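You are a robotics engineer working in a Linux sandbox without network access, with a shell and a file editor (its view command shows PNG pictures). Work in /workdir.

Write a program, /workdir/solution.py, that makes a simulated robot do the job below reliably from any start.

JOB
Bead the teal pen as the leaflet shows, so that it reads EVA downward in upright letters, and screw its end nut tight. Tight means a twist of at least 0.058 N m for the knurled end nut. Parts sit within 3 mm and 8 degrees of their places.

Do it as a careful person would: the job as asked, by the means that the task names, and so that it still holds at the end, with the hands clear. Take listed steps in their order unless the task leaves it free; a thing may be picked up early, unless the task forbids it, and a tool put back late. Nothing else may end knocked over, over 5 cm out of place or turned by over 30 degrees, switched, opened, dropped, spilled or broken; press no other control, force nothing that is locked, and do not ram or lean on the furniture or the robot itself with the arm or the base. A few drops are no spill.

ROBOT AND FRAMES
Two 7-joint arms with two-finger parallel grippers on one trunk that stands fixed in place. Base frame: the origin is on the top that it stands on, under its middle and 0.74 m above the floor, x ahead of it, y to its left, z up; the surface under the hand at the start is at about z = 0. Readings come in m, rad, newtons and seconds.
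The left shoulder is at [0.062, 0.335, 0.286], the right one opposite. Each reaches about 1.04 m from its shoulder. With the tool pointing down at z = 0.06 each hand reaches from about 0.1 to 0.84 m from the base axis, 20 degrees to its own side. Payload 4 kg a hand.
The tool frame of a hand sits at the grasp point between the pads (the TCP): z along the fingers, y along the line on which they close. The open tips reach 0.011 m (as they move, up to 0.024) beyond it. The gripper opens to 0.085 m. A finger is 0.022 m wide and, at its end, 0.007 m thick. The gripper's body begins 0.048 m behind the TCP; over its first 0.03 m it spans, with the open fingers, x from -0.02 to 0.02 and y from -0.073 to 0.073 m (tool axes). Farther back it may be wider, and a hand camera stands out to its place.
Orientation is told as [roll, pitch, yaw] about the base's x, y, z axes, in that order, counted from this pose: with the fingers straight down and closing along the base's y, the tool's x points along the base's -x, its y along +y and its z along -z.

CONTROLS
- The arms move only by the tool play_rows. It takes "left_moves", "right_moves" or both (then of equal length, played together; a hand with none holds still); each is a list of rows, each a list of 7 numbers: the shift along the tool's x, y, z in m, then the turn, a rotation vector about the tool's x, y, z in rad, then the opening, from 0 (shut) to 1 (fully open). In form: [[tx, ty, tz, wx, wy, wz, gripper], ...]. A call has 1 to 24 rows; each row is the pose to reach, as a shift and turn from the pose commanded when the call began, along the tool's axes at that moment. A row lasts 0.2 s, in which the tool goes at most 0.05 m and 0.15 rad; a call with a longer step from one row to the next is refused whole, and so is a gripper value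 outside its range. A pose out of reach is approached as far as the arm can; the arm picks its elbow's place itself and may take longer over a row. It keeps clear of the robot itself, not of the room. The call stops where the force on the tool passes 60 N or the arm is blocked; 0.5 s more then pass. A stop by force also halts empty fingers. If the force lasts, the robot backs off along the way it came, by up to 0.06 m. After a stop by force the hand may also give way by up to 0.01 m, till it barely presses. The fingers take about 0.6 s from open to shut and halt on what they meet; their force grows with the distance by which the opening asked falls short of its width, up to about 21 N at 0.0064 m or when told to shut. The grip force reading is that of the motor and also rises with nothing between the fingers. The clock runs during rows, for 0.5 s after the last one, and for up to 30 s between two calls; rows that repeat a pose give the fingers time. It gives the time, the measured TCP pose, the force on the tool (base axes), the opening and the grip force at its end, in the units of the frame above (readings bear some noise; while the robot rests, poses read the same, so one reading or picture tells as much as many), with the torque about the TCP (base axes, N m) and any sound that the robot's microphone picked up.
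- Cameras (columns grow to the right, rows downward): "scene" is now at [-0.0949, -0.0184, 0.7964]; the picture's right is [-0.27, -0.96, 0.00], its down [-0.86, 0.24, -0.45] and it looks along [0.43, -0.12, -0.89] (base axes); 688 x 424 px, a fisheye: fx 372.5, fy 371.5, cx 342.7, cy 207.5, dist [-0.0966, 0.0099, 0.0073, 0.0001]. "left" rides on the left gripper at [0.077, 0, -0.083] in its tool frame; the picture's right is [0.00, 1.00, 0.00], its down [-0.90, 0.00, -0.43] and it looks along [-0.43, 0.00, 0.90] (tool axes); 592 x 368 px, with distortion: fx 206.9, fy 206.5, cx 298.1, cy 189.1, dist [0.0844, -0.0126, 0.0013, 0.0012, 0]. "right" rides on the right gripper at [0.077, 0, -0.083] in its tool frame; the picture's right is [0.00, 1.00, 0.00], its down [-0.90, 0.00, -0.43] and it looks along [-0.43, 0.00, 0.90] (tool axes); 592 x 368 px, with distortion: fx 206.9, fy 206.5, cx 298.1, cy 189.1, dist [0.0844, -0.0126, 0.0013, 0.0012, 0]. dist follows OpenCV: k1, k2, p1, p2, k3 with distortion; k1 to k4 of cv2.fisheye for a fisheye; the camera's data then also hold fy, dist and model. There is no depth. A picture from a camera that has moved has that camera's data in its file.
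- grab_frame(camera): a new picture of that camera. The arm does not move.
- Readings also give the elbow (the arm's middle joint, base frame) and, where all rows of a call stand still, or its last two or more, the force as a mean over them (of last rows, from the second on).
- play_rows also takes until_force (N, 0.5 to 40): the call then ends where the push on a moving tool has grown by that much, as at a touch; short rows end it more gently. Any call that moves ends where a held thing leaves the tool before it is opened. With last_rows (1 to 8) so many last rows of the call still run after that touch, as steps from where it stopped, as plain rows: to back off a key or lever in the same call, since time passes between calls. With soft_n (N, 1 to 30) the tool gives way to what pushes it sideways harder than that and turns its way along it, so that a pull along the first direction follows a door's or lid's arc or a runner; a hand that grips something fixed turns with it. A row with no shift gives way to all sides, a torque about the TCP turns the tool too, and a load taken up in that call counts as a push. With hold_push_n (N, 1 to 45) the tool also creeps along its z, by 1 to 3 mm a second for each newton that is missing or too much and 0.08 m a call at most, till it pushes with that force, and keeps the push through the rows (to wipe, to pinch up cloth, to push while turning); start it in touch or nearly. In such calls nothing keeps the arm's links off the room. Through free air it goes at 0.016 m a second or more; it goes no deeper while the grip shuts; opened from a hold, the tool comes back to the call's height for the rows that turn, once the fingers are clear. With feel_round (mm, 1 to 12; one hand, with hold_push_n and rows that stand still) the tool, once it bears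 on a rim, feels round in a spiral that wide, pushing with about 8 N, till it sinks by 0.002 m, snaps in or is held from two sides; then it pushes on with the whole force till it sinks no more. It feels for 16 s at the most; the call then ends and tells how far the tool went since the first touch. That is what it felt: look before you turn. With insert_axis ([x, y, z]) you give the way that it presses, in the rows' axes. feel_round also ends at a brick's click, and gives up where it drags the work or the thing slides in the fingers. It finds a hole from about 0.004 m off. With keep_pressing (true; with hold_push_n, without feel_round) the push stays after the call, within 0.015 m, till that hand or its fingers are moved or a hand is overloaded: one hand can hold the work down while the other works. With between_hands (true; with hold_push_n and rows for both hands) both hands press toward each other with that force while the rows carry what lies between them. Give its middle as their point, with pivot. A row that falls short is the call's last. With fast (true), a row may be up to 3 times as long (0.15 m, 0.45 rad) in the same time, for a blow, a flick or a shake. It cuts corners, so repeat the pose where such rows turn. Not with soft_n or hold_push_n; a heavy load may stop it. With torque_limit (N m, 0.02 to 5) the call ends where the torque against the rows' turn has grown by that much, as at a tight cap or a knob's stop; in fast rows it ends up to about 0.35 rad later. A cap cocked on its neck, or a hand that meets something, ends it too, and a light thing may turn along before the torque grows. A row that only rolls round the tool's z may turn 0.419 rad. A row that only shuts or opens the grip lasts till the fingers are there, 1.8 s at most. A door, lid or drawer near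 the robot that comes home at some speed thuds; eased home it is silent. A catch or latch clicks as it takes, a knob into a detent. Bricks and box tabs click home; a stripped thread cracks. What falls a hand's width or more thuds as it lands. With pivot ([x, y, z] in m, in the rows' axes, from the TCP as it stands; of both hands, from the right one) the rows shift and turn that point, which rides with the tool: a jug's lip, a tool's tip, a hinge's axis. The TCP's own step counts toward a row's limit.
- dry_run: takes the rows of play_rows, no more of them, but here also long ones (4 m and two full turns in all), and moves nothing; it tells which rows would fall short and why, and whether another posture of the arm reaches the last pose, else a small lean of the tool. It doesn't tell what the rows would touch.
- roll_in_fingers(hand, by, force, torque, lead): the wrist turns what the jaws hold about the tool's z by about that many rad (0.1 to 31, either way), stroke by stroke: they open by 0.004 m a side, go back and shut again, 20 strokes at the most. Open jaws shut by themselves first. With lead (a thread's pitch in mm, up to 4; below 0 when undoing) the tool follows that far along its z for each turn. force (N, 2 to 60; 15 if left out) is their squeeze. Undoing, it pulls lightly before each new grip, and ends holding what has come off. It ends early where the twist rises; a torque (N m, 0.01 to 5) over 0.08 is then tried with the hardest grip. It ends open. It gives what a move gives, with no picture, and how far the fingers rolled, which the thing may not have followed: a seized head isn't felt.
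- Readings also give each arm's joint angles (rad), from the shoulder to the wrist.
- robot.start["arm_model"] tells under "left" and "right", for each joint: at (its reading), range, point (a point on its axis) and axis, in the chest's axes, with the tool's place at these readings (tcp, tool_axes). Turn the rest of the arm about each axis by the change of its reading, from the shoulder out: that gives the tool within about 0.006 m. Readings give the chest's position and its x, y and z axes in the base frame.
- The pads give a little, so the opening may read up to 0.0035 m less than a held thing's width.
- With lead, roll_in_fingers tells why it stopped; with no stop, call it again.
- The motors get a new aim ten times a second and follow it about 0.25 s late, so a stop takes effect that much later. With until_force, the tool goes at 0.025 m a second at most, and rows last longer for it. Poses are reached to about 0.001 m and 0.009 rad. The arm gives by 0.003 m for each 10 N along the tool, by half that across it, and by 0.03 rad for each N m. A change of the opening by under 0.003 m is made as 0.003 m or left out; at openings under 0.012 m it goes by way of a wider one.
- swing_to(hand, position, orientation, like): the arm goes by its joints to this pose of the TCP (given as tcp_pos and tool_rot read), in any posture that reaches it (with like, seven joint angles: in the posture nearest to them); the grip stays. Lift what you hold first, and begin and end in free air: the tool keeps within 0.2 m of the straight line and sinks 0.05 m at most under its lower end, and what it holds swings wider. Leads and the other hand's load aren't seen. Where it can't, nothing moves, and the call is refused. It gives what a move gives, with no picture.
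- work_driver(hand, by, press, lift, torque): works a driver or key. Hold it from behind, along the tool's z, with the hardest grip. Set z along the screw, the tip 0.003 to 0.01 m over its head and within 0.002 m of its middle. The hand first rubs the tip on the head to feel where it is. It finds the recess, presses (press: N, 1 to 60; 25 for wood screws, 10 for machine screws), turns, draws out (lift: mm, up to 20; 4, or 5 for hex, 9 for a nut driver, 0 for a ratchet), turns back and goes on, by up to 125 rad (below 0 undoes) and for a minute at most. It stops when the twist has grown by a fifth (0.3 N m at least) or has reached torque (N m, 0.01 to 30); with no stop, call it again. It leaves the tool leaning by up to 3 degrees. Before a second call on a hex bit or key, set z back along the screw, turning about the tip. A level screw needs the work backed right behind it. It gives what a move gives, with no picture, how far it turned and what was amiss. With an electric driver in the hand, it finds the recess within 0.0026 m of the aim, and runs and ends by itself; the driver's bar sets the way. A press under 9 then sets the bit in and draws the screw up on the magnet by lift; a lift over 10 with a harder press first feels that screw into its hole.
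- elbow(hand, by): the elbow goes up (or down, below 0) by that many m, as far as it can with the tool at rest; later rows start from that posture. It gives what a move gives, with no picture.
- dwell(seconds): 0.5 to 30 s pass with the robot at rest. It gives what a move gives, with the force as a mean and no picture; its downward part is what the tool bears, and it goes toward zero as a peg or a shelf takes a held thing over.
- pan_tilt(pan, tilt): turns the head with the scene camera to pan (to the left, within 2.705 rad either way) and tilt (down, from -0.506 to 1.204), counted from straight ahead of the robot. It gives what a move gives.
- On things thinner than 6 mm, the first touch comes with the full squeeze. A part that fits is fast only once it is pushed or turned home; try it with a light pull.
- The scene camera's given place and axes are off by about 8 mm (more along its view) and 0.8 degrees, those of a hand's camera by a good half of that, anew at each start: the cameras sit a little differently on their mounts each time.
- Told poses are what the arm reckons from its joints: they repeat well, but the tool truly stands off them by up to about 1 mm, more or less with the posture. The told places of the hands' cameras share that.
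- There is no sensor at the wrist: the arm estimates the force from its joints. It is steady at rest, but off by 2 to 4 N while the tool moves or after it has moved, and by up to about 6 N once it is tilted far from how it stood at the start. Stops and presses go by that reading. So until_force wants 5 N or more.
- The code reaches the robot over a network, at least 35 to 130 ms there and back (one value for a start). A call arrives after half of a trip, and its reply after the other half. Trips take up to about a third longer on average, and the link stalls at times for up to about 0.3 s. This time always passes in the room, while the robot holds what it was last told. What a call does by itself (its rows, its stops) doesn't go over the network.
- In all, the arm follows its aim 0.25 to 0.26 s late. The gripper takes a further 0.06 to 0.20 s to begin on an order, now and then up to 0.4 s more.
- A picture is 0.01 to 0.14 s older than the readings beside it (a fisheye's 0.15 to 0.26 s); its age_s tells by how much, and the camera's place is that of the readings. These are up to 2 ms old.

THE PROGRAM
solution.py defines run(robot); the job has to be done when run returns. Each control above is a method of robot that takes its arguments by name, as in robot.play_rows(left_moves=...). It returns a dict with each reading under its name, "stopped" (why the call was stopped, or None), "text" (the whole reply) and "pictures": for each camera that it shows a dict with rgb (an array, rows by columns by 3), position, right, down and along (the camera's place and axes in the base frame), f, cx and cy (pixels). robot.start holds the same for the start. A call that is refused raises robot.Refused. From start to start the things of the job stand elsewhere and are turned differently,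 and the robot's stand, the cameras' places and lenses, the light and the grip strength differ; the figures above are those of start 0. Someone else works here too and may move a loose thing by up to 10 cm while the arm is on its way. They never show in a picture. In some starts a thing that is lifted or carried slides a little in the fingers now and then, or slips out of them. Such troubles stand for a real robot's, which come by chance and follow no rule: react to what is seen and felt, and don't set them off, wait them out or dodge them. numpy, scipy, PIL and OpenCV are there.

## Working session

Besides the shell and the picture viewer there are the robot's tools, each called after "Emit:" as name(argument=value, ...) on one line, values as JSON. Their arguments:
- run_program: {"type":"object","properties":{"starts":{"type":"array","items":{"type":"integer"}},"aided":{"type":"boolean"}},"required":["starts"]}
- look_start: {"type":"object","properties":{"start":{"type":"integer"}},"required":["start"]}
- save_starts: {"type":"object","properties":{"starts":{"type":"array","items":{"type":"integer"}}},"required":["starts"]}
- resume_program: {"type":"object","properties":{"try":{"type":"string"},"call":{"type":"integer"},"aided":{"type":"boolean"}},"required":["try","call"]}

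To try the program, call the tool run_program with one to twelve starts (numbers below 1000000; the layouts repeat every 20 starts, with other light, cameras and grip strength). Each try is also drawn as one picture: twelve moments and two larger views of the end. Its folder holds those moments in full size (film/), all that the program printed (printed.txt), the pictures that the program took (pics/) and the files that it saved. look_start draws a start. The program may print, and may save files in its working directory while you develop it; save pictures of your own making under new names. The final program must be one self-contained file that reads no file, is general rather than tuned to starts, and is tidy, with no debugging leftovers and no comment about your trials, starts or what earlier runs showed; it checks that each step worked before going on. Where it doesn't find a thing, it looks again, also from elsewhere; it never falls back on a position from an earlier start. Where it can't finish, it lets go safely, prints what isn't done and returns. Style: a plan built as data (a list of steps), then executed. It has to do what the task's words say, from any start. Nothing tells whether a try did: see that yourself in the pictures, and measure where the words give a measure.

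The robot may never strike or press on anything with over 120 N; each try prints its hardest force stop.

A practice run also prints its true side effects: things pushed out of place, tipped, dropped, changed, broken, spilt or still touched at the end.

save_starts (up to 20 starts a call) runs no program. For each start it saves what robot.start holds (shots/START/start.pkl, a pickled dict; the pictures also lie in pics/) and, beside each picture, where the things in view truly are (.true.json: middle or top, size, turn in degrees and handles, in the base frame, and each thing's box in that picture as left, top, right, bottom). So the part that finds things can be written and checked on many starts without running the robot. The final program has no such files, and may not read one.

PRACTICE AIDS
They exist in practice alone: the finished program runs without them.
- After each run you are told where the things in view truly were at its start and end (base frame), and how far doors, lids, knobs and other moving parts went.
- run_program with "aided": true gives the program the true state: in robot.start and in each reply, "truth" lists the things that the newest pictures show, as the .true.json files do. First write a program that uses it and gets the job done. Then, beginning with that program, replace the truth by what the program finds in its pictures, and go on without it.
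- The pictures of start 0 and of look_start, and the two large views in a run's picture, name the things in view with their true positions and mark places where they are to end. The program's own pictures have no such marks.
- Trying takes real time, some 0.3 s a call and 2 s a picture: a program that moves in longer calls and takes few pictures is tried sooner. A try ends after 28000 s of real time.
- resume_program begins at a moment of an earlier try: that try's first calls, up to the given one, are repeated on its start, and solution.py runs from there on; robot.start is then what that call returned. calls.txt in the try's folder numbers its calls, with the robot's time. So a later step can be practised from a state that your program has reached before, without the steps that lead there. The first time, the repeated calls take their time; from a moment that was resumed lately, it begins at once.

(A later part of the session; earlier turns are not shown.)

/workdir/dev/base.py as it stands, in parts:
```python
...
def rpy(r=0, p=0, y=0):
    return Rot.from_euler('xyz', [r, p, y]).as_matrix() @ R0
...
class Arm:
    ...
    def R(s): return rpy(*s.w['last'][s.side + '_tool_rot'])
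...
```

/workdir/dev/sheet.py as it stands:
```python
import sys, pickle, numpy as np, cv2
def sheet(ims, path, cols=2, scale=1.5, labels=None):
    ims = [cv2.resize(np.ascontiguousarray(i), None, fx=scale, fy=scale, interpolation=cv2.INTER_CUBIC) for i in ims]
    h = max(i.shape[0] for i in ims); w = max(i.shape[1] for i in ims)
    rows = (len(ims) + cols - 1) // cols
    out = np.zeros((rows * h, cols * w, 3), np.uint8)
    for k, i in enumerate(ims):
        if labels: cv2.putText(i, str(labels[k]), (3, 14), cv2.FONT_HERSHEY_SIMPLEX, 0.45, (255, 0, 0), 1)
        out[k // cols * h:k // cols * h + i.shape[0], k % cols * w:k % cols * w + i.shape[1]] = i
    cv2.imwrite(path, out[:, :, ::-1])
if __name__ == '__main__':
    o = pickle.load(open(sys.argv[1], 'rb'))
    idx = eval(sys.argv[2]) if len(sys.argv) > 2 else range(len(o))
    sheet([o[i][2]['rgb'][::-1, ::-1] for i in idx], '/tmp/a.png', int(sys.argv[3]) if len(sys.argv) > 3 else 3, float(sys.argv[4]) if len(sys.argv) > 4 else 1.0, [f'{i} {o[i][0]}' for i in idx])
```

```bash
cd /workdir; head -c 3000 runs/004_start3/printed.txt | grep -v -E "force|torque|chest|grip_w"; python3 dev/sheet.py runs/004_start3/e.pkl "range(12)" 3 1.0
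```

```text
yaw90 [0.3158, 0.1796, 0.2504] [0.005, 0.0, 1.575] [2.29, -0.159, 1.662, 2.037, 0.173, 1.101, 0.86] [0.1091, 0.367, 0.7022] None
camup every row is in reach
camdown left hand would fall short: row 1 (row 1: joint 4 at its end (1 is at the shoulder); short by 0.039 m and 1.1 rad; another posture of the arm reaches the last pose)
time: 10.7
left_tcp_pos: [0.3151, 0.1297, 0.2197]
left_tool_rot: [0.028, 1.475, 1.597]
left_joint angles: [1.869, -1.623, 1.77, 2.443, 0.225, 0.387, 1.566]
left_elbow: [0.1961, 0.728, 0.2701]
right_tcp_pos: [0.4424, -0.1254, 0.3048]
right_tool_rot: [0.0, 0.0, 0.0]
right_joint angles: [0.016, 0.389, -0.693, 1.478, 0.25, 1.365, 2.419]
right_elbow: [0.2161, -0.3339, 0.677]
head pan, tilt: [0.0, 1.035]
side [0.3151, 0.1297, 0.2197] [0.028, 1.475, 1.597] [1.869, -1.623, 1.77, 2.443, 0.225, 0.387, 1.566] [0.1961, 0.728, 0.2701] None
side [0.3151, 0.1105, 0.1204] [-0.016, 1.468, 1.555] [1.909, -1.808, 2.056, 2.372, 0.408, 0.333, 1.724] [0.21, 0.712, 0.1921] None
side [0.3149, 0.03, 0.1194] [-0.021, 1.471, 1.552] [2.194, -1.847, 2.066, 2.414, 0.442, 0.005, 1.684] [0.309, 0.6509, 0.1759] None
side [0.3149, 0.0103, 0.1003] [-0.025, 1.473, 1.55] [2.25, -1.902, 2.1, 2.382, 0.471, -0.044, 1.707] [0.322, 0.6319, 0.1539] None
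side [0.3153, 0.0302, 0.0797] [0.068, 1.473, 1.635] [2.157, -1.943, 2.138, 2.339, 0.501, 0.075, 1.73] [0.2909, 0.6499, 0.1379] None
side [0.3142, 0.1089, 0.1909] [-0.019, 1.468, 1.55] [1.941, -1.662, 1.873, 2.452, 0.257, 0.29, 1.642] [0.2241, 0.716, 0.254] None
grip open [0.3142, 0.109, 0.191] [-0.019, 1.466, 1.55] [1.941, -1.66, 1.873, 2.452, 0.257, 0.29, 1.641] [0.224, 0.7159, 0.2549] None
grip 16 [0.3142, 0.109, 0.191] [-0.019, 1.466, 1.55] [1.941, -1.66, 1.873, 2.452, 0.257, 0.288, 1.641] [0.2239, 0.716, 0.2542] None
[0.3148, 0.0298, 0.2299] [0.0, -0.002, 0.0] [-2.0, -1.9, 0.1]
[0.3148, 0.0298, 0.2299] [0.0, -0.002, 0.0] [-2.0, -2.1, 0.4]
[0.3158, 0.0299, 0.2302] [0.0, 0.009, 0.0] [-2.6, -1.5, -0.2]
[0.3147, 0.0309, 0.2298] [0.0, 0.0, 0.0] [-2.2, -0.8, 1.2]
[0.3146, 0.0297, 0.2298] [0.0, 0.0, 0.0] [-1.8, -0.2, 1.2]
[0.3158, 0.0299, 0.231] [0.0, -0.002, 0.0] [-2.1, -0.3, 1.9]
0.0002 [0.3157, 0.0299, 0.2309] [0.0, 0.0, 0.0] [-2.3, -0.4, 1.9]
0.0002 [0.3157, 0.0299, 0.2309] [0.0, 0.0, 0.0] [-2.3, -0.4, 1.8]
0.0002 [0.3147, 0.0299, 0.2308] [0.0, 0.0, 0.0] [-2.3, 0.1, 2.4]
-0.0005 [0.316, 0.0299, 0.2311] [0.0, -0.002, 0.0] [-2.1, -0.2, 2.2]
-0.0005 [0.3159, 0.0299, 0.2309] [0.0, 0.0, 0.0] [-2.2, 0.0, 2.5]
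0.001 [0.3145, 0.0297, 0.2307] [0.0, 0.0, 0.0] [-1.1, -0.9, 2.0]
0.001 [0.3136, 0.0298, 0.2309] [0.0, 0.0, 0.0] [-1.5, -0.5, 2.0]
-0.002 [0.3162, 0.0297, 0.2312] [0.0, -0.002, 0.0] [-1.9,
```

View /tmp/a.png

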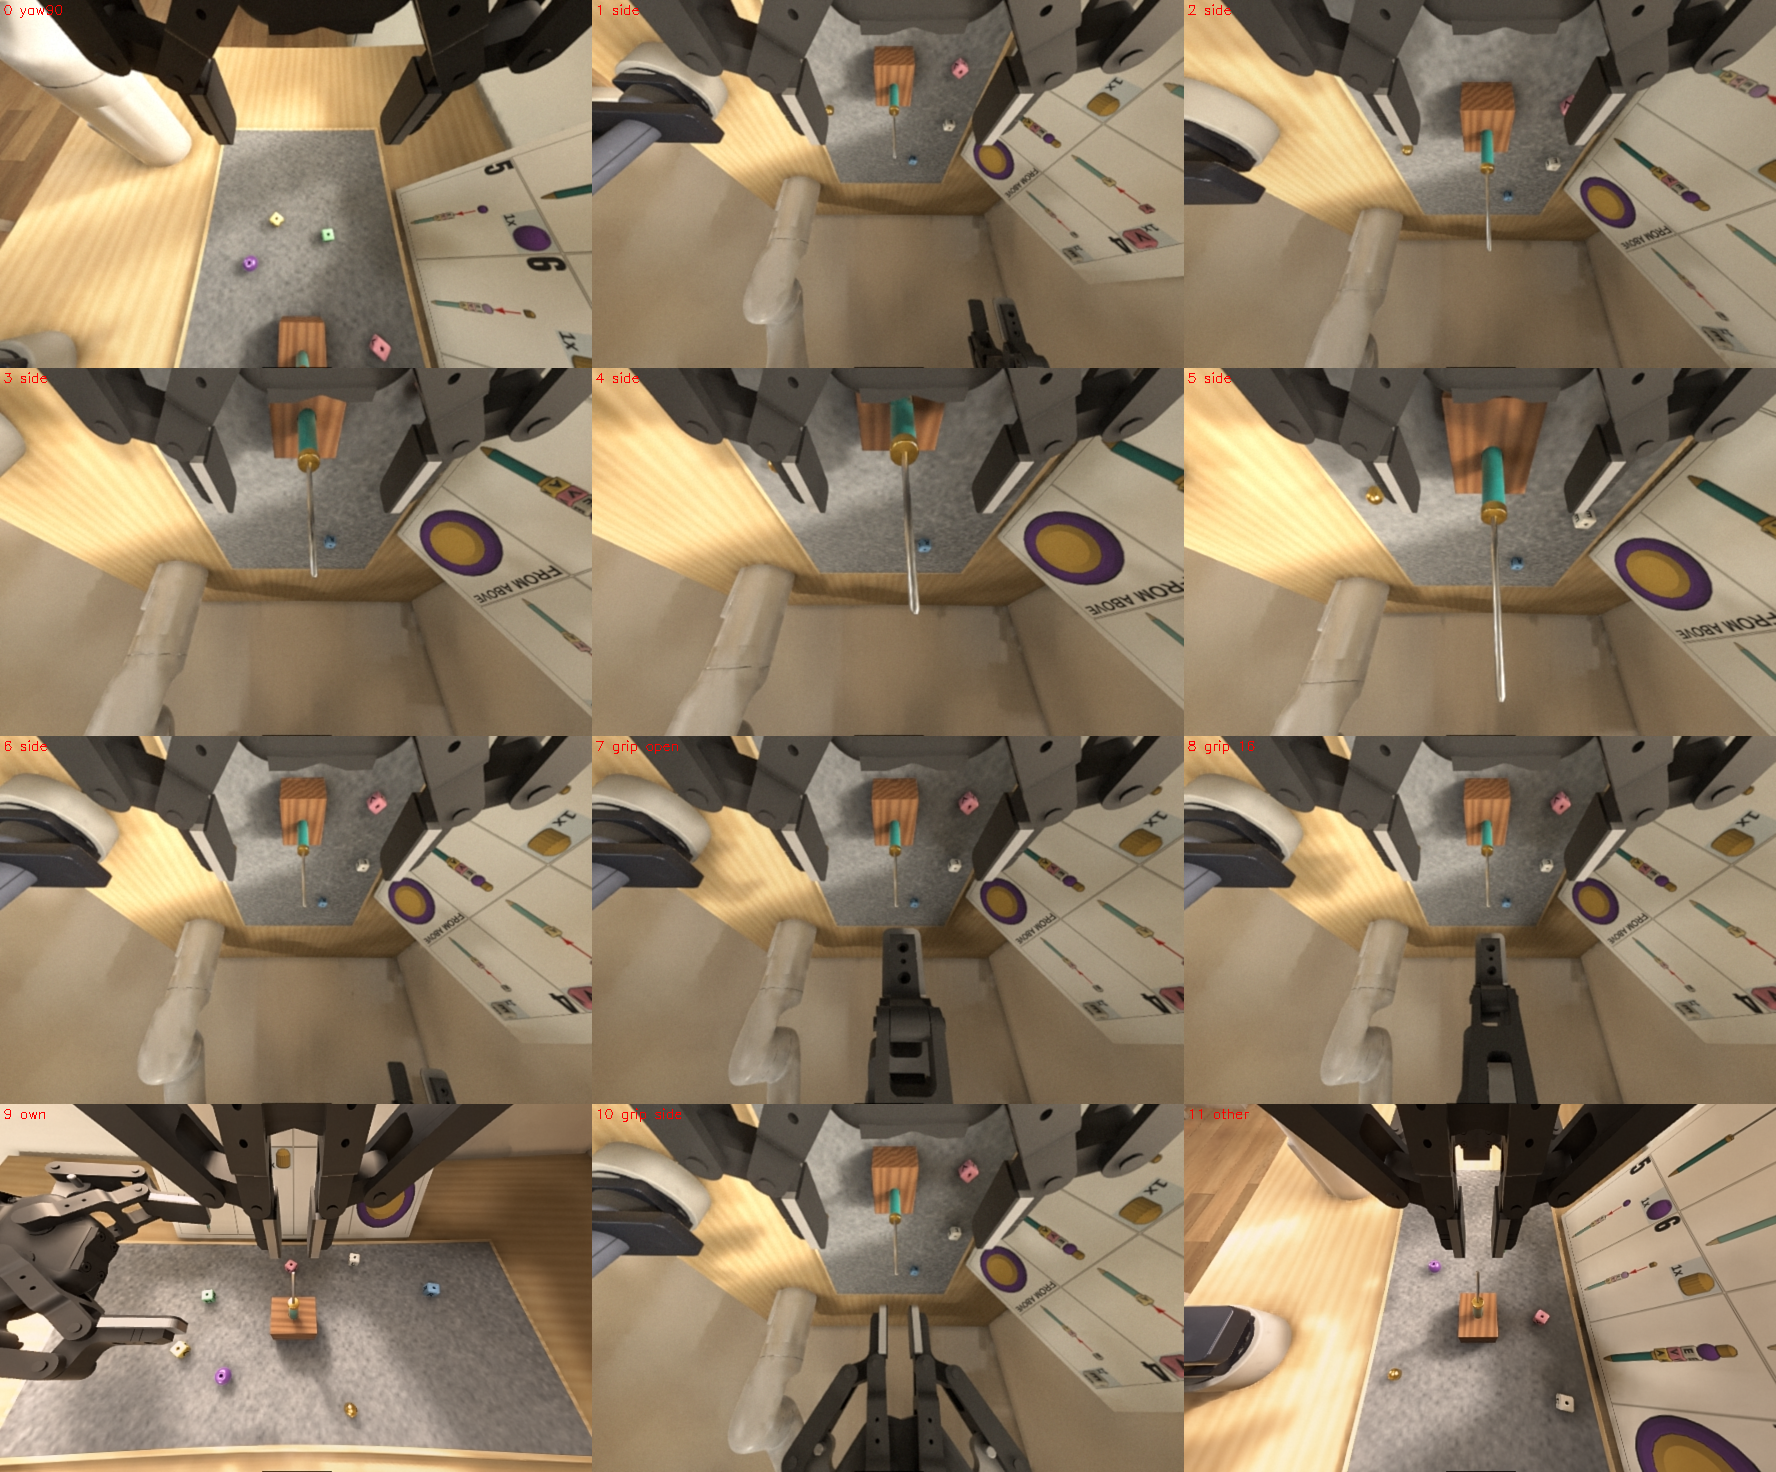

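View /workdir/runs/004_start3/film.png

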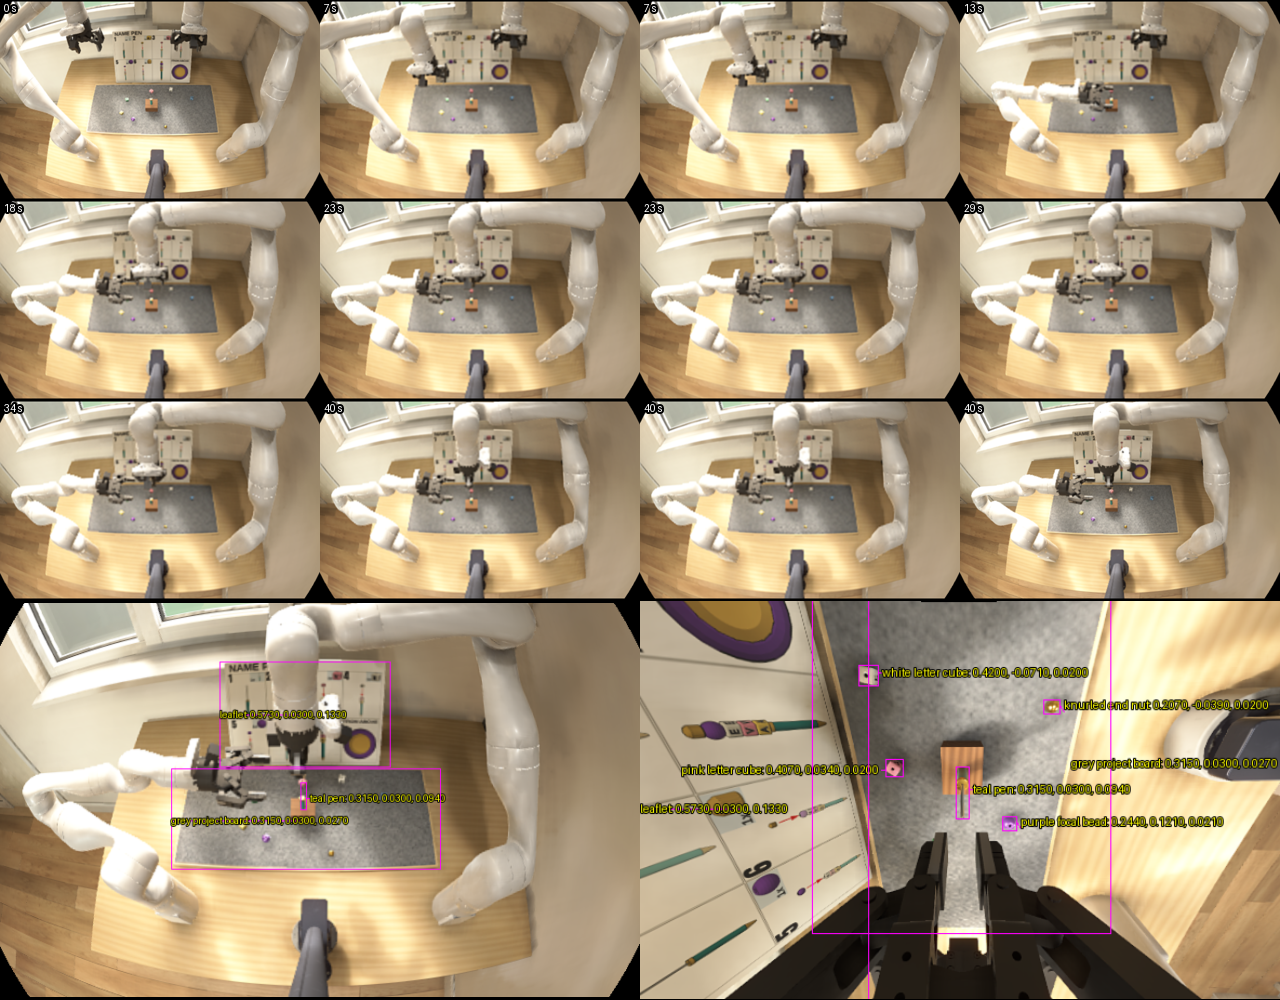

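```bash
cd /workdir; cat > dev/cams.py <<'EOF'
exec(open('dev/base.py').read())
for s in range(20):
    d=pickle.load(open(f'shots/{s}/start.pkl','rb'))
    for c in ('left','right'):
        p=d['pictures'][c]; R=rpy(*d[c+'_tool_rot']); t=np.array(d[c+'_tcp_pos'])
        if c=='right' or s<3: print(s,c,np.round(R.T@(p['position']-t),4),np.round(R.T@p['along'],3),np.round(R.T@p['right'],3),p['f'],p['fy'],p['cx'],p['cy'],p['dist'],p['rgb'].shape)
    p=d['pictures']['scene']
    if s<6: print('    scene',p['position'],p['f'],p['cx'],p['cy'],p['model'],p['rgb'].shape)
o=pickle.load(open('runs/004_start3/e.pkl','rb'))
import sys; sys.path.insert(0,'dev')
from sheet import sheet
sheet([o[5][2]['rgb'][20:150,220:350],o[4][2]['rgb'][110:310,220:350], np.rot90(o[11][2]['rgb'][::-1,::-1][200:300,420:592]), o[5][2]['rgb'][200:280,370:450]],'/tmp/a.png',4,3.5)
EOF
python3 dev/cams.py
```

```text
0 left [ 0.0762  0.0001 -0.0823] [-0.431 -0.     0.902] [0.001 1.    0.001] 206.9 206.5 298.1 189.1 [ 0.0844 -0.0126  0.0013  0.0012  0.    ] (368, 592, 3)
0 right [ 0.0773  0.0005 -0.0824] [-0.431 -0.     0.902] [0.001 1.    0.001] 206.9 206.5 298.1 189.1 [ 0.0844 -0.0126  0.0013  0.0012  0.    ] (368, 592, 3)
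    scene [-0.0949 -0.0184  0.7964] 372.5 342.7 207.5 fisheye (424, 688, 3)
1 left [ 0.077   0.001  -0.0822] [-0.432 -0.001  0.902] [-0.     1.     0.001] 206.9 206.5 298.1 189.1 [ 0.0844 -0.0126  0.0013  0.0012  0.    ] (368, 592, 3)
1 right [ 0.0776 -0.0002 -0.0823] [-0.431  0.     0.902] [-0.  1. -0.] 206.9 206.5 298.1 189.1 [ 0.0844 -0.0126  0.0013  0.0012  0.    ] (368, 592, 3)
    scene [-0.0985  0.0425  0.8032] 372.5 342.7 207.5 fisheye (424, 688, 3)
2 left [ 0.0761 -0.0005 -0.0825] [-0.431 -0.002  0.902] [0.    1.    0.002] 206.9 206.5 298.1 189.1 [ 0.0844 -0.0126  0.0013  0.0012  0.    ] (368, 592, 3)
2 right [ 0.0766  0.0005 -0.0823] [-0.43  -0.002  0.903] [-0.     1.     0.003] 206.9 206.5 298.1 189.1 [ 0.0844 -0.0126  0.0013  0.0012  0.    ] (368, 592, 3)
    scene [-0.0892  0.0162  0.8011] 372.5 342.7 207.5 fisheye (424, 688, 3)
3 right [ 0.0762  0.0004 -0.082 ] [-0.43   0.001  0.903] [ 0.     1.    -0.001] 206.9 206.5 298.1 189.1 [ 0.0844 -0.0126  0.0013  0.0012  0.    ] (368, 592, 3)
    scene [-8.720e-02  1.000e-04  8.012e-01] 372.5 342.7 207.5 fisheye (424, 688, 3)
4 right [ 0.0765 -0.0003 -0.0823] [-0.431  0.     0.902] [ 0.  1. -0.] 206.9 206.5 298.1 189.1 [ 0.0844 -0.0126  0.0013  0.0012  0.    ] (368, 592, 3)
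    scene [-0.0822 -0.0176  0.8087] 372.5 342.7 207.5 fisheye (424, 688, 3)
5 right [ 0.0774 -0.0002 -0.0821] [-0.429  0.     0.903] [-0.001  1.    -0.   ] 206.9 206.5 298.1 189.1 [ 0.0844 -0.0126  0.0013  0.0012  0.    ] (368, 592, 3)
    scene [-0.1125 -0.0361  0.7902] 372.5 342.7 207.5 fisheye (424, 688, 3)
6 right [ 0.0769 -0.0006 -0.0823] [-0.429  0.001  0.904] [-0.001  1.    -0.002] 206.9 206.5 298.1 189.1 [ 0.0844 -0.0126  0.0013  0.0012  0.    ] (368, 592, 3)
7 right [ 0.0763 -0.0003 -0.0824] [-0.43  -0.002  0.903] [-0.     1.     0.003] 206.9 206.5 298.1 189.1 [ 0.0844 -0.0126  0.0013  0.0012  0.    ] (368, 592, 3)
8 right [ 0.0767 -0.0007 -0.0825] [-0.43  -0.001  0.903] [-0.001  1.     0.001] 206.9 206.5 298.1 189.1 [ 0.0844 -0.0126  0.0013  0.0012  0.    ] (368, 592, 3)
9 right [ 0.0763 -0.     -0.082 ] [-0.43   0.002  0.903] [-0.001  1.    -0.002] 206.9 206.5 298.1 189.1 [ 0.0844 -0.0126  0.0013  0.0012  0.    ] (368, 592, 3)
10 right [ 0.0774  0.0005 -0.0822] [-0.431 -0.001  0.902] [-0.     1.     0.001] 206.9 206.5 298.1 189.1 [ 0.0844 -0.0126  0.0013  0.0012  0.    ] (368, 592, 3)
11 right [ 0.0767 -0.0009 -0.0823] [-0.43   0.001  0.903] [ 0.  1. -0.] 206.9 206.5 298.1 189.1 [ 0.0844 -0.0126  0.0013  0.0012  0.    ] (368, 592, 3)
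12 right [ 0.0765  0.0006 -0.0824] [-0.43   0.001  0.903] [-0.001  1.    -0.001] 206.9 206.5 298.1 189.1 [ 0.0844 -0.0126  0.0013  0.0012  0.    ] (368, 592, 3)
13 right [ 0.0763  0.0003 -0.0826] [-0.43   0.001  0.903] [0.003 1.    0.   ] 206.9 206.5 298.1 189.1 [ 0.0844 -0.0126  0.0013  0.0012  0.    ] (368, 592, 3)
14 right [ 0.0772 -0.0005 -0.0827] [-0.429  0.002  0.903] [ 0.001  1.    -0.001] 206.9 206.5 298.1 189.1 [ 0.0844 -0.0126  0.0013  0.0012  0.    ] (368, 592, 3)
15 right [ 0.0774  0.0009 -0.0821] [-0.431 -0.002  0.902] [0.    1.    0.002] 206.9 206.5 298.1 189.1 [ 0.0844 -0.0126  0.0013  0.0012  0.    ] (368, 592, 3)
16 right [ 0.0767  0.0005 -0.0823] [-0.431  0.     0.902] [-0.001  1.    -0.001] 206.9 206.5 298.1 189.1 [ 0.0844 -0.0126  0.0013  0.0012  0.    ] (368, 592, 3)
17 right [ 0.0762  0.0003 -0.0823] [-0.43   0.001  0.903] [ 0.     1.    -0.001] 206.9 206.5 298.1 189.1 [ 0.0844 -0.0126  0.0013  0.0012  0.    ] (368, 592, 3)
18 right [ 0.0773  0.0007 -0.0823] [-0.431  0.001  0.902] [-0.     1.    -0.002] 206.9 206.5 298.1 189.1 [ 0.0844 -0.0126  0.0013  0.0012  0.    ] (368, 592, 3)
19 right [ 0.0762 -0.0009 -0.0824] [-0.431 -0.001  0.902] [-0.001  1.     0.   ] 206.9 206.5 298.1 189.1 [ 0.0844 -0.0126  0.0013  0.0012  0.    ] (368, 592, 3)
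```

View /tmp/a.png

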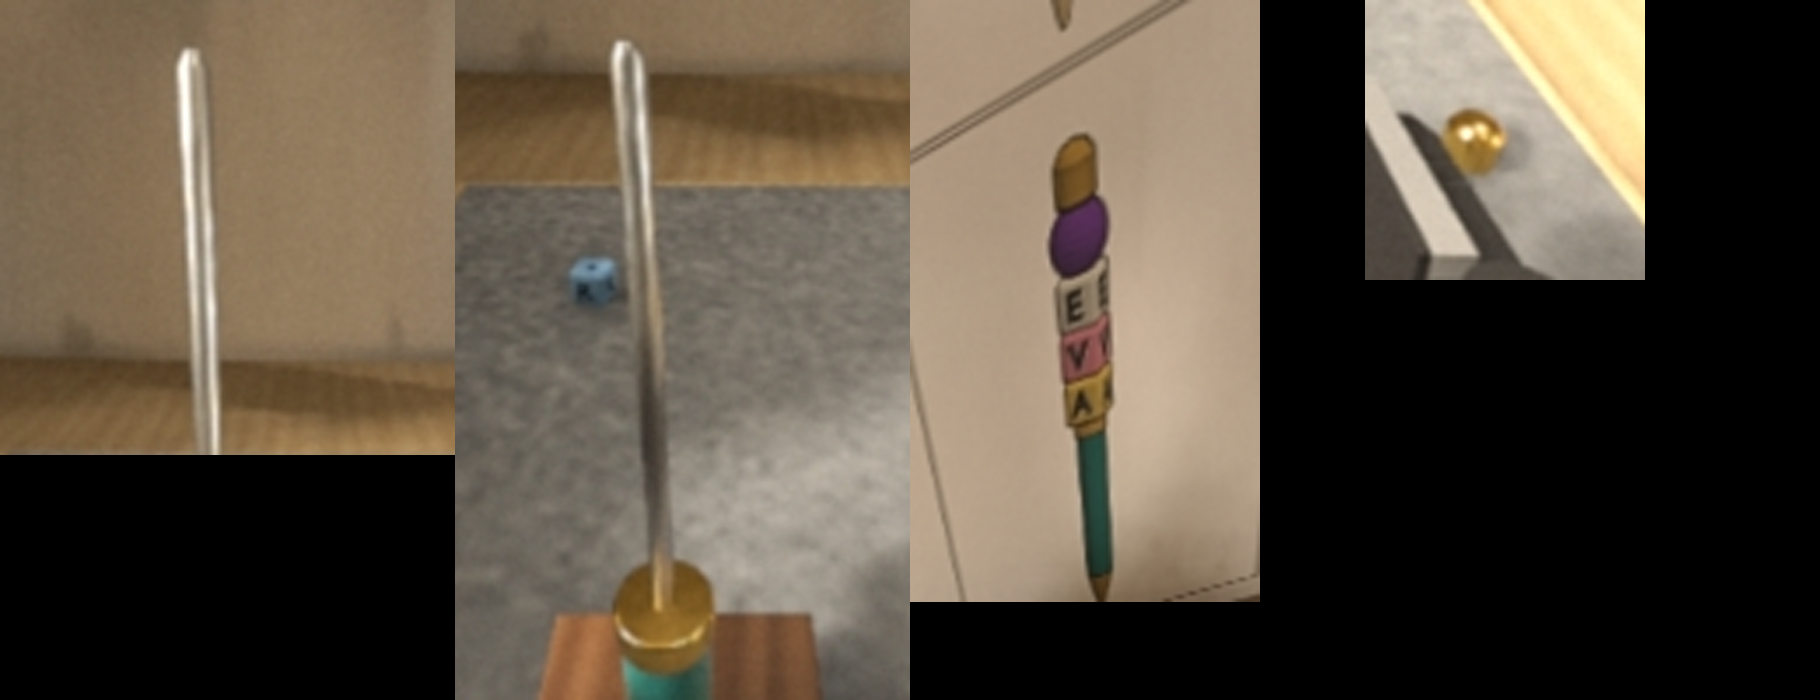

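```bash
cd /workdir; cat > /tmp/t.py <<'EOF'
exec(open('dev/base.py').read())
o=pickle.load(open('runs/004_start3/e.pkl','rb'))
for n,c,p,d in o:
    R=rpy(*d[c+'_tool_rot']); t=np.array(d[c+'_tcp_pos'])
    print(n,c,np.round(R.T@(p['position']-t),4),np.round(p['position']-t-R@[0.077,0,-0.083],4),np.round(R.T@p['along'],3),np.round(R.T@p['right'],3),p['position'],p['along'],p['age_s'])
EOF
python3 /tmp/t.py; cat runs/003_start0/printed.txt | tail -14; for f in runs/003_start0/pics/0*_right.json; do python3 -c "
import json,sys
d=json.load(open('$f')); print(d['position'],d['along'],d['right'])"; done
```

```text
yaw90 left [ 0.0779 -0.0003 -0.0825] [ 0.0003 -0.0009 -0.0005] [-0.43   0.001  0.903] [-0.001  1.    -0.002] [0.3168 0.1017 0.3329] [-0.0077  0.43   -0.9028] 0.034
side left [ 0.0759 -0.0003 -0.0821] [ 0.0002 -0.0008 -0.0012] [-0.431  0.001  0.902] [ 0.001  1.    -0.001] [0.3157 0.2042 0.3031] [-0.0039 -0.8567 -0.5157] 0.018
side left [ 0.076  -0.0003 -0.0822] [ 0.0003 -0.0007 -0.0011] [-0.432  0.001  0.902] [ 0.001  1.    -0.001] [0.3153 0.1845 0.2044] [-2.000e-04 -8.527e-01 -5.225e-01] 0.024
side left [ 0.0762 -0.0002 -0.082 ] [ 0.0002 -0.0009 -0.0009] [-0.431  0.001  0.902] [ 0.001  1.    -0.001] [0.3148 0.104  0.2034] [ 0.0015 -0.8548 -0.5189] 0.021
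side left [ 0.0763 -0.0008 -0.0819] [ 0.0008 -0.001  -0.0008] [-0.432  0.001  0.902] [ 0.001  1.    -0.001] [0.3152 0.0844 0.1842] [ 0.0033 -0.8556 -0.5176] 0.039
side left [ 0.0762 -0.0006 -0.0818] [ 0.0006 -0.0011 -0.0009] [-0.431  0.001  0.902] [ 0.002  1.    -0.001] [0.3167 0.1042 0.1635] [-0.0078 -0.856  -0.517 ] 0.013
side left [ 0.0759 -0.0007 -0.0823] [ 0.0007 -0.0006 -0.0012] [-0.431  0.002  0.902] [ 0.001  1.    -0.001] [0.3149 0.183  0.2748] [-0.0022 -0.8533 -0.5215] 0.045
grip open left [ 0.0758 -0.0005 -0.0823] [ 0.0005 -0.0006 -0.0013] [-0.432  0.001  0.902] [ 0.001  1.    -0.001] [0.3147 0.1829 0.275 ] [-0.0016 -0.852  -0.5235] 0.026
grip 16 left [ 0.0758 -0.0005 -0.0822] [ 0.0005 -0.0007 -0.0013] [-0.431  0.001  0.902] [ 0.001  1.    -0.001] [0.3147 0.1828 0.275 ] [-0.0016 -0.8521 -0.5233] 0.02
own right [ 0.0765  0.001  -0.0823] [ 0.0005  0.001  -0.0007] [-0.43  -0.     0.903] [-0.001  1.    -0.   ] [0.2395 0.03   0.3131] [ 4.299e-01  7.000e-04 -9.029e-01] 0.047
grip side left [ 0.0758 -0.0005 -0.0822] [ 0.0005 -0.0007 -0.0013] [-0.432  0.001  0.902] [ 0.001  1.    -0.001] [0.3147 0.1828 0.275 ] [-0.0015 -0.8517 -0.5239] 0.024
other right [ 0.0762 -0.0004 -0.0821] [ 0.0004  0.0008 -0.0009] [-0.43   0.     0.903] [-0.  1. -0.] [ 0.316  -0.0462  0.3115] [ 6.000e-04  4.334e-01 -9.012e-01] 0.018
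leaf taken [0.4696, 0.0503, 0.2997] [-0.002, -0.346, 0.0] None
leaf  [0.4694, -0.0707, 0.3002] [0.003, -0.354, 0.002] None
leaf  [0.4706, -0.1904, 0.3003] [0.005, -0.356, 0.002] None
leaf2  [0.4597, -0.1894, 0.2094] [-0.004, -0.197, -0.006] None
leaf2  [0.4595, -0.0704, 0.2092] [-0.005, -0.194, 0.0] None
leaf2  [0.4598, 0.0508, 0.2111] [0.0, -0.202, -0.002] None
over  [0.4203, -0.0712, 0.2502] [0.005, -0.003, 0.007] None
pen  [0.3499, -0.0705, 0.2094] [0.0, -0.002, -0.005] None
pen  [0.3204, -0.0694, 0.2106] [-0.007, 0.0, 0.004] None
over  [0.4003, 0.0705, 0.2095] [0.0, 0.005, 0.002] None
green  [0.3546, 0.0603, 0.0608] [0.003, 0.002, 0.002] None
white  [0.3953, 0.0191, 0.0599] [0.005, 0.002, -0.005] None
pink  [0.4101, -0.0377, 0.0603] [-0.005, -0.005, -0.003] None
yellow  [0.4193, -0.077, 0.06] [0.005, 0.0, 0.0] None
[0.3363, -0.2006, 0.4267] [0.4325, 0.0007, -0.9016] [0.0012, 1.0, 0.0013]
[0.3689, 0.0514, 0.3508] [0.711, -0.0007, -0.7032] [0.0007, 1.0, -0.0002]
[0.3685, -0.0707, 0.3504] [0.7179, 0.0041, -0.6961] [-0.0023, 1.0, 0.0035]
[0.3692, -0.1903, 0.3508] [0.7185, 0.0038, -0.6955] [-0.002, 1.0, 0.0034]
[0.3676, -0.188, 0.2752] [0.5994, -0.007, -0.8004] [0.0064, 1.0, -0.004]
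[0.368, -0.0691, 0.2753] [0.5965, -0.0042, -0.8026] [0.0005, 1.0, -0.0048]
[0.3672, 0.051, 0.2762] [0.6034, -0.0006, -0.7974] [0.0004, 1.0, -0.0005]
[0.3429, -0.0715, 0.3325] [0.4339, 0.0075, -0.901] [-0.0056, 1.0, 0.0055]
[0.2727, -0.0694, 0.2918] [0.4329, -0.0019, -0.9014] [0.005, 1.0, 0.0003]
[0.2431, -0.0687, 0.2928] [0.4309, -0.0051, -0.9024] [-0.0033, 1.0, -0.0072]
[0.3236, 0.0708, 0.2926] [0.4269, 0.0018, -0.9043] [-0.0018, 1.0, 0.0012]
[0.2774, 0.0604, 0.1431] [0.4295, 0.0035, -0.9031] [-0.0014, 1.0, 0.0032]
[0.3181, 0.0196, 0.1421] [0.4296, 0.0018, -0.903] [0.0047, 1.0, 0.0043]
[0.3322, -0.0363, 0.1423] [0.4359, -0.0063, -0.9] [0.0029, 1.0, -0.0057]
[0.3421, -0.0769, 0.1422] [0.4316, 0.0034, -0.9021] [0.0011, 1.0, 0.0043]
```

```bash
cd /workdir && cat > dev/base.py <<'EOF'
import numpy as np, cv2, pickle
from scipy.spatial.transform import Rotation as Rot

R0 = np.diag([-1.0, 1.0, -1.0])
def rpy(r=0, p=0, y=0):
    return Rot.from_euler('xyz', [r, p, y]).as_matrix() @ R0
def to_rpy(R):
    return Rot.from_matrix(R @ R0).as_euler('xyz')
def rv(w): return Rot.from_rotvec(w).as_matrix()
def lg(R): return Rot.from_matrix(R).as_rotvec()
def tool_R(z, x):
    z = np.array(z, float); z /= np.linalg.norm(z)
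    x = np.array(x, float); x -= z * (x @ z); x /= np.linalg.norm(x)
    return np.column_stack([x, np.cross(z, x), z])

class Arm:
    def __init__(s, robot, side, world):
        s.robot, s.side, s.w = robot, side, world
        s.grip = 1.0
        s.sync()
    def sync(s): s.cp, s.cR = s.p, s.R
    def get(s, k): return np.array(s.w['last'][s.side + '_' + k], float)
    @property
    def p(s): return s.get('tcp_pos')
    @property
    def R(s): return rpy(*s.get('tool_rot'))
    def play(s, rows, learn=0.25, **kw):
        r = s.robot.play_rows(**{s.side + '_moves': [list(map(float, x)) for x in rows]}, **kw)
        s.w['last'] = r
        s.cp, s.cR = s.cp + s.cR @ rows[-1][:3], s.cR @ rv(rows[-1][3:6])
        if r['stopped'] or 'hold_push_n' in kw or np.linalg.norm(s.cp - s.p) > 0.004: s.sync()
        else:
            s.cp = s.cp + learn * (s.p - s.cp); s.cR = s.cR @ rv(learn * lg(s.cR.T @ s.R))
        return r
    def move(s, p=None, R=None, grip=None, step=0.04, astep=0.14, hold=0, learn=0.25, **kw):
        if grip is not None: s.grip = grip
        p = s.cp if p is None else np.array(p, float)
        R = s.cR if R is None else R
        while True:
            d = s.cR.T @ (p - s.cp); w = lg(s.cR.T @ R)
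            n = max(1, int(np.ceil(max(np.linalg.norm(d) / step, np.linalg.norm(w) / astep))))
            m = min(n, 24 - hold)
            rows = [[*(d * k / n), *(w * k / n), s.grip] for k in range(1, m + 1)]
            if m == n: rows += [rows[-1]] * hold
            r = s.play(rows, learn, **kw)
            if m == n or r['stopped']: return r
    def swing(s, p, R, **kw):
        s.w['last'] = r = s.robot.swing_to(hand=s.side, position=[float(a) for a in p], orientation=[float(a) for a in to_rpy(R)], **kw)
        s.cp, s.cR = np.array(p, float), R
        return r
    def settle(s, p, R, off=np.zeros(3), up=0.012, tol=0.0003, tries=6, log=True):
        """point off (tool frame) to p, coming from above"""
        p = np.array(p, float); c = np.zeros(3); cw = np.zeros(3)
        for i in range(tries):
            Rc = rv(cw) @ R
            s.move(p + c - Rc @ off + [0, 0, up], Rc, learn=0)
            s.move(p + c - Rc @ off, Rc, step=0.004, learn=0)
            e = s.p + s.R @ off - p; ew = lg(s.R @ R.T)
            if log: print('   settle', np.round(e * 1e3, 2), np.round(ew, 4))
            if np.linalg.norm(e[:2]) < tol: break
            c -= e * (1 if i == 0 else 0.6); cw -= ew * (0.8 if i == 0 else 0)
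        return e

class Log:
    def __init__(s, robot, W): s.robot, s.W, s.out = robot, W, []
    def __call__(s, name, cam='right'):
        r = s.robot.grab_frame(camera=cam)
        l = s.W['last']
        d = {k: v for k, v in l.items() if k != 'pictures'}; d['truth'] = r.get('truth')
        s.out.append((name, cam, r['pictures'][cam], d))
        pickle.dump(s.out, open('e.pkl', 'wb'))
        return r
def state(a, tag=''):
    l = a.w['last']
    extra = [x for x in l['text'].split('\n') if not x.startswith(('left_', 'right_', 'chest', 'head', 'time', 'left joints', 'right joints'))]
    print(tag, 't', l['time'], a.p, a.get('tool_rot'), 'F', a.get('force'), 'T', a.get('wrist_torque'), 'w', a.get('grip_width'), a.get('finger_force'), extra)
def truth(r, *names):
    for t in r['truth']:
        if any(n in t['name'] for n in names): print('    ', t['name'], t['centre'], t['yaw'], t['tilt'])
EOF
cat > dev/e3.py <<'EOF'
def run(robot):
    W = {'last': robot.start}
    L, A = Arm(robot, 'left', W), Arm(robot, 'right', W)
    snap = Log(robot, W)
    T = {t['name'].split()[0]: t for t in robot.start['truth']}
    px, py = T['teal']['centre'][:2]
    L.move([px, py + 0.35, 0.35])
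    c = T['yellow']['centre']; yaw = np.radians((T['yellow']['yaw'] + 30) % 90 - 30)
    R = rpy(0, 0, yaw)
    A.move([c[0], c[1], 0.25], R, grip=0.4)
    A.move([c[0], c[1], 0.08], R); snap('pre')
    A.settle([c[0], c[1], 0.0385], R); snap('at'); state(A)
    A.move(grip=0.1, hold=3); state(A, 'shut'); snap('shut')
    A.move([c[0], c[1], 0.25]); state(A, 'lift'); truth(snap('lift'), 'yellow')
    R = rpy()
    A.move([px, py, 0.23], R)
    RL = tool_R([0, -1, -0.1], [0, 0, 1])
    L.swing([px, py + 0.15, 0.22], RL); L.move([px, py + 0.05, 0.11], RL)
    off = np.array([0, 0, 0.0265])
    for dx, dy in ((0, 0), (1, 0), (-1, 0), (0, 1), (0, -1), (2, 0), (-2, 0), (0, 2), (0, -2)):
        print('== try', dx, dy)
        A.settle([px + dx / 1e3, py + dy / 1e3, 0.174], R, off)
        state(A, 'above')
        if (dx, dy) == (0, 0): snap('above', 'left'); snap('above')
        p = A.cp.copy()
        A.move(p - [0, 0, 0.012], step=0.001, until_force=7, learn=0); state(A, 'down')
        truth(snap(f'down {dx} {dy}', 'left'), 'yellow', 'teal')
        A.move(A.cp + [0, 0, 0.02], step=0.005)
    snap('end')
EOF
cat dev/base.py dev/e3.py > solution.py
```

```text
(no output)
```

Emit:
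run_program(starts=[3], aided=true)

```text
start 3: the program ran to its end; ended at 115 s after 98 calls; force stops 0; side effects: pen bead a is still touched; picture: runs/005_start3/film.png
truly, at the start (base frame, m): yellow letter cube middle [0.278, 0.183, 0.02], turned -127.0 degrees; pink letter cube middle [0.407, 0.034, 0.02], turned 52.0 degrees; white letter cube middle [0.42, -0.071, 0.02], turned 169.0 degrees; purple focal bead middle [0.244, 0.121, 0.021], turned 89.0 degrees; knurled end nut middle [0.207, -0.039, 0.02], turned 81.0 degrees; leaflet middle [0.573, 0.03, 0.133], turned -90.0 degrees; blue letter cube middle [0.365, -0.18, 0.02], turned -104.0 degrees; teal pen middle [0.315, 0.03, 0.094], turned -90.0 degrees; grey project board middle [0.315, 0.03, 0.027], turned -90.0 degrees; green letter cube middle [0.355, 0.16, 0.02], turned -82.0 degrees
truly, at the end (base frame, m): yellow letter cube middle [0.315, 0.028, 0.199], turned 180.0 degrees; pink letter cube middle [0.407, 0.034, 0.02], turned 52.0 degrees; white letter cube middle [0.42, -0.071, 0.02], turned 169.0 degrees; purple focal bead middle [0.244, 0.121, 0.021], turned 89.0 degrees; knurled end nut middle [0.207, -0.039, 0.02], turned 81.0 degrees; teal pen middle [0.316, 0.029, 0.094], turned -90.0 degrees; grey project board middle [0.315, 0.03, 0.027], turned -90.0 degrees; green letter cube middle [0.355, 0.16, 0.02], turned -82.0 degrees; leaflet middle [0.573, 0.03, 0.133], turned -90.0 degrees; blue letter cube middle [0.365, -0.18, 0.02], turned -104.0 degrees
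3  0.9] T [ 0.01 -0.2   0.17] w 0.0161 16.1 []
down t 72.9 [0.317  0.0298 0.1891] [0.    0.001 0.004] F [-2.6 -0.5  1.6] T [ 0.09 -0.28  0.13] w 0.0161 15.8 []
     yellow letter cube [0.317, 0.03, 0.17] 180.0 0
     teal pen [0.316, 0.029, 0.094] -90.0 1
== try -2 0
   settle [0.27 0.3  0.2 ] [-0.     0.001  0.005]
   settle [-0.73 -0.9  -0.1 ] [ 0.     0.001 -0.003]
   settle [0.37 0.4  0.  ] [ 0.     0.001 -0.003]
   settle [-0.13  0.3   0.2 ] [ 0.     0.001 -0.003]
   settle [-0.33 -0.1  -0.4 ] [ 0.     0.001 -0.003]
   settle [-0.13 -0.6  -0.2 ] [ 0.     0.001 -0.003]
above t 87.1 [0.3129 0.0294 0.2003] [ 0.     0.001 -0.003] F [-0.6  0.8  2.6] T [-0.09  0.09  0.15] w 0.0161 15.7 []
down t 89.1 [0.3135 0.0306 0.1987] [ 0.003 -0.002 -0.003] F [0.7 1.3 3.2] T [-0.12  0.22  0.11] w 0.0161 16.8 ["stopped in row 8 (right hand): the force on the tool changed by as much as was asked; the commanded pose now lies on the row's line, as far along as the tool got"]
     yellow letter cube [0.314, 0.03, 0.179] 179.0 0
     teal pen [0.316, 0.029, 0.094] -90.0 1
== try 0 2
   settle [-0.35 -0.22 -0.4 ] [ 0.003 -0.002 -0.003]
   settle [-0.15 -0.53  0.3 ] [-0.005 -0.002  0.005]
   settle [0.25 0.27 0.2 ] [-0.005 -0.002  0.005]
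   settle [ 0.15 -0.33  0.4 ] [-0.005 -0.002  0.005]
   settle [-0.05  0.17 -0.9 ] [-0.005 -0.002  0.005]
above t 101.1 [0.3149 0.0323 0.1996] [-0.005 -0.002  0.005] F [-1.5 -0.6  2.6] T [ 0.   -0.15  0.15] w 0.0161 16.1 []
down t 103.2 [0.315  0.033  0.1986] [-0.005 -0.002  0.005] F [-1.3 -0.8  4.4] T [ 0.06 -0.14  0.07] w 0.0161 16.2 ["stopped in row 7 (right hand): the force on the tool changed by as much as was asked; the commanded pose now lies on the row's line, as far along as the tool got"]
     yellow letter cube [0.315, 0.033, 0.179] 180.0 0
     teal pen [0.316, 0.029, 0.094] -90.0 1
== try 0 -2
   settle [-0.69 -1.25 -0.2 ] [ 0.002  0.007 -0.004]
   settle [0.15 0.71 0.4 ] [ 0.004 -0.002  0.004]
   settle [ 0.25  0.05 -0.4 ] [ 0.002 -0.002  0.005]
above t 110.9 [0.3152 0.028  0.2001] [ 0.002 -0.002  0.005] F [0.2 0.3 2.4] T [-0.02  0.13  0.13] w 0.0161 16.0 []
down t 113.0 [0.3154 0.0286 0.199 ] [ 0.004 -0.002  0.004] F [-0.4  1.2  2.4] T [-0.12 -0.06  0.14] w 0.0161 16.0 ["stopped in row 8 (right hand): the force on the tool changed by as much as was asked; the commanded pose now lies on the row's line, as far along as the tool got"]
     yellow letter cube [0.315, 0.028, 0.179] 180.0 0
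     teal pen [0.316, 0.029, 0.094] -90.0 1
```

```bash
cd /workdir; sed -e 's/stopped in row \([0-9]*\).*asked.*/STOP \1/' runs/005_start3/printed.txt | head -75 | cut -c1-170; python3 - <<'EOF'
import sys,pickle; sys.path.insert(0,'dev')
from sheet import sheet
o=pickle.load(open('runs/005_start3/e.pkl','rb'))
sheet([(x[2]['rgb'][::-1,::-1][70:230,215:375] if x[1]=='right' else x[2]['rgb'][60:220,215:375]) for x in o],'/tmp/a.png',6,2,[x[0] for x in o])
EOF
```

```text
   settle [-0.5  0.3 -0.1] [0.0024 0.0032 0.002 ]
   settle [ 0.5 -0.3 -0.6] [0.0018 0.0024 0.002 ]
   settle [-0.3 -0.1  0.1] [0.0018 0.0024 0.002 ]
   settle [0.1 0.2 0.6] [0.0018 0.0024 0.002 ]
 t 13.7 [0.2781 0.1832 0.0391] [0.003 0.    0.927] F [-2.   0.6  1.4] T [-0.08 -0.23  0.24] w 0.0343 0.1 []
shut t 15.3 [0.2782 0.1833 0.0394] [0.003 0.    0.927] F [-1.7  0.6  1.2] T [-0.09 -0.22  0.22] w 0.0161 15.7 []
lift t 17.2 [0.278  0.1823 0.25  ] [0.003 0.    0.927] F [ 0.3 -0.9  1.1] T [0.21 0.09 0.03] w 0.0161 15.7 []
     yellow letter cube [0.278, 0.182, 0.231] -127.0 0
== try 0 0
   settle [-0.12  0.45 -0.7 ] [-0.002 -0.003 -0.004]
   settle [-0.43  0.    0.8 ] [ 0.     0.005 -0.002]
   settle [ 0.27 -0.1   0.6 ] [ 0.     0.005 -0.002]
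above t 31.1 [0.3154 0.0299 0.2011] [ 0.     0.005 -0.002] F [-0.3 -0.4  2.2] T [0.08 0.07 0.24] w 0.0161 16.1 []
down t 34.4 [0.315  0.0301 0.1886] [-0.002  0.005 -0.002] F [-0.6  0.9  1.6] T [0.   0.12 0.21] w 0.0161 16.4 []
     yellow letter cube [0.315, 0.03, 0.169] 179.0 0
     teal pen [0.315, 0.03, 0.094] -90.0 0
== try 1 0
   settle [ 0.07 -0.1   0.1 ] [ 0.     0.005 -0.002]
above t 38.3 [0.3162 0.0299 0.2006] [ 0.     0.005 -0.002] F [-1.3  0.2  1.8] T [ 0.   -0.06  0.28] w 0.0161 15.8 []
down t 41.4 [0.3159 0.0303 0.1882] [-0.002  0.005 -0.002] F [-1.9  0.6  1.3] T [-0.04 -0.12  0.28] w 0.0161 15.8 []
     yellow letter cube [0.316, 0.03, 0.169] 179.0 0
     teal pen [0.315, 0.03, 0.094] -90.0 0
== try -1 0
   settle [ 0.01 -0.05 -0.1 ] [-0.002 -0.004 -0.002]
above t 45.1 [0.3139 0.03   0.2004] [-0.002 -0.004 -0.002] F [-2.7  1.3  0.5] T [-0.11 -0.35  0.08] w 0.0161 16.2 []
down t 48.3 [0.3141 0.0302 0.1883] [-0.002 -0.004 -0.003] F [-2.3  0.7  1.8] T [-0.02 -0.25  0.22] w 0.0161 16.4 []
     yellow letter cube [0.314, 0.03, 0.169] 179.0 0
     teal pen [0.315, 0.03, 0.094] -90.0 0
== try 0 1
   settle [ 0.21 -0.05 -0.2 ] [-0.002 -0.004 -0.003]
above t 52.0 [0.3151 0.031  0.2003] [-0.002 -0.004 -0.003] F [-2.8  0.5  1.1] T [ 0.07 -0.25  0.2 ] w 0.0161 15.9 []
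down t 55.1 [0.3151 0.0309 0.1886] [-0.002 -0.004 -0.003] F [-2.4  0.3  1.4] T [ 0.05 -0.25  0.13] w 0.0161 16.0 []
     yellow letter cube [0.315, 0.031, 0.169] 179.0 0
     teal pen [0.315, 0.03, 0.094] -90.0 0
== try 0 -1
   settle [0.31 0.25 0.1 ] [-0.002 -0.004 -0.002]
   settle [-0.23  0.05 -0.5 ] [-0.002  0.005  0.007]
above t 60.9 [0.3149 0.0291 0.2   ] [-0.002  0.005  0.007] F [-0.4 -0.5  1. ] T [0.04 0.15 0.11] w 0.0161 16.5 []
down t 64.1 [0.315  0.0287 0.1882] [-0.002  0.005  0.007] F [-1.8 -0.4  0.8] T [ 0.14 -0.13  0.14] w 0.0161 16.5 []
     yellow letter cube [0.315, 0.028, 0.169] 180.0 0
     teal pen [0.315, 0.029, 0.094] -90.0 0
== try 2 0
   settle [ 0.51  0.2  -0.4 ] [-0.    -0.004 -0.002]
   settle [-0.23  0.1   0.6 ] [-0.     0.001  0.005]
above t 69.7 [0.3168 0.0301 0.2011] [0.    0.001 0.005] F [-2.1  0.3  0.9] T [ 0.01 -0.2   0.17] w 0.0161 16.1 []
down t 72.9 [0.317  0.0298 0.1891] [0.    0.001 0.004] F [-2.6 -0.5  1.6] T [ 0.09 -0.28  0.13] w 0.0161 15.8 []
     yellow letter cube [0.317, 0.03, 0.17] 180.0 0
     teal pen [0.316, 0.029, 0.094] -90.0 1
== try -2 0
   settle [0.27 0.3  0.2 ] [-0.     0.001  0.005]
   settle [-0.73 -0.9  -0.1 ] [ 0.     0.001 -0.003]
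   settle [0.37 0.4  0.  ] [ 0.     0.001 -0.003]
   settle [-0.13  0.3   0.2 ] [ 0.     0.001 -0.003]
   settle [-0.33 -0.1  -0.4 ] [ 0.     0.001 -0.003]
   settle [-0.13 -0.6  -0.2 ] [ 0.     0.001 -0.003]
above t 87.1 [0.3129 0.0294 0.2003] [ 0.     0.001 -0.003] F [-0.6  0.8  2.6] T [-0.09  0.09  0.15] w 0.0161 15.7 []
down t 89.1 [0.3135 0.0306 0.1987] [ 0.003 -0.002 -0.003] F [0.7 1.3 3.2] T [-0.12  0.22  0.11] w 0.0161 16.8 ["STOP 8
     yellow letter cube [0.314, 0.03, 0.179] 179.0 0
     teal pen [0.316, 0.029, 0.094] -90.0 1
== try 0 2
   settle [-0.35 -0.22 -0.4 ] [ 0.003 -0.002 -0.003]
   settle [-0.15 -0.53  0.3 ] [-0.005 -0.002  0.005]
   settle [0.25 0.27 0.2 ] [-0.005 -0.002  0.005]
   settle [ 0.15 -0.33  0.4 ] [-0.005 -0.002  0.005]
   settle [-0.05  0.17 -0.9 ] [-0.005 -0.002  0.005]
above t 101.1 [0.3149 0.0323 0.1996] [-0.005 -0.002  0.005] F [-1.5 -0.6  2.6] T [ 0.   -0.15  0.15] w 0.0161 16.1 []
down t 103.2 [0.315  0.033  0.1986] [-0.005 -0.002  0.005] F [-1.3 -0.8  4.4] T [ 0.06 -0.14  0.07] w 0.0161 16.2 ["STOP 7
     yellow letter cube [0.315, 0.033, 0.179] 180.0 0
     teal pen [0.316, 0.029, 0.094] -90.0 1
== try 0 -2
   settle [-0.69 -1.25 -0.2 ] [ 0.002  0.007 -0.004]
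   settle [0.15 0.71 0.4 ] [ 0.004 -0.002  0.004]
   settle [ 0.25  0.05 -0.4 ] [ 0.002 -0.002  0.005]
above t 110.9 [0.3152 0.028  0.2001] [ 0.002 -0.002  0.005] F [0.2 0.3 2.4] T [-0.02  0.13  0.13] w 0.0161 16.0 []
down t 113.0 [0.3154 0.0286 0.199 ] [ 0.004 -0.002  0.004] F [-0.4  1.2  2.4] T [-0.12 -0.06  0.14] w 0.0161 16.0 ["STOP 8
```

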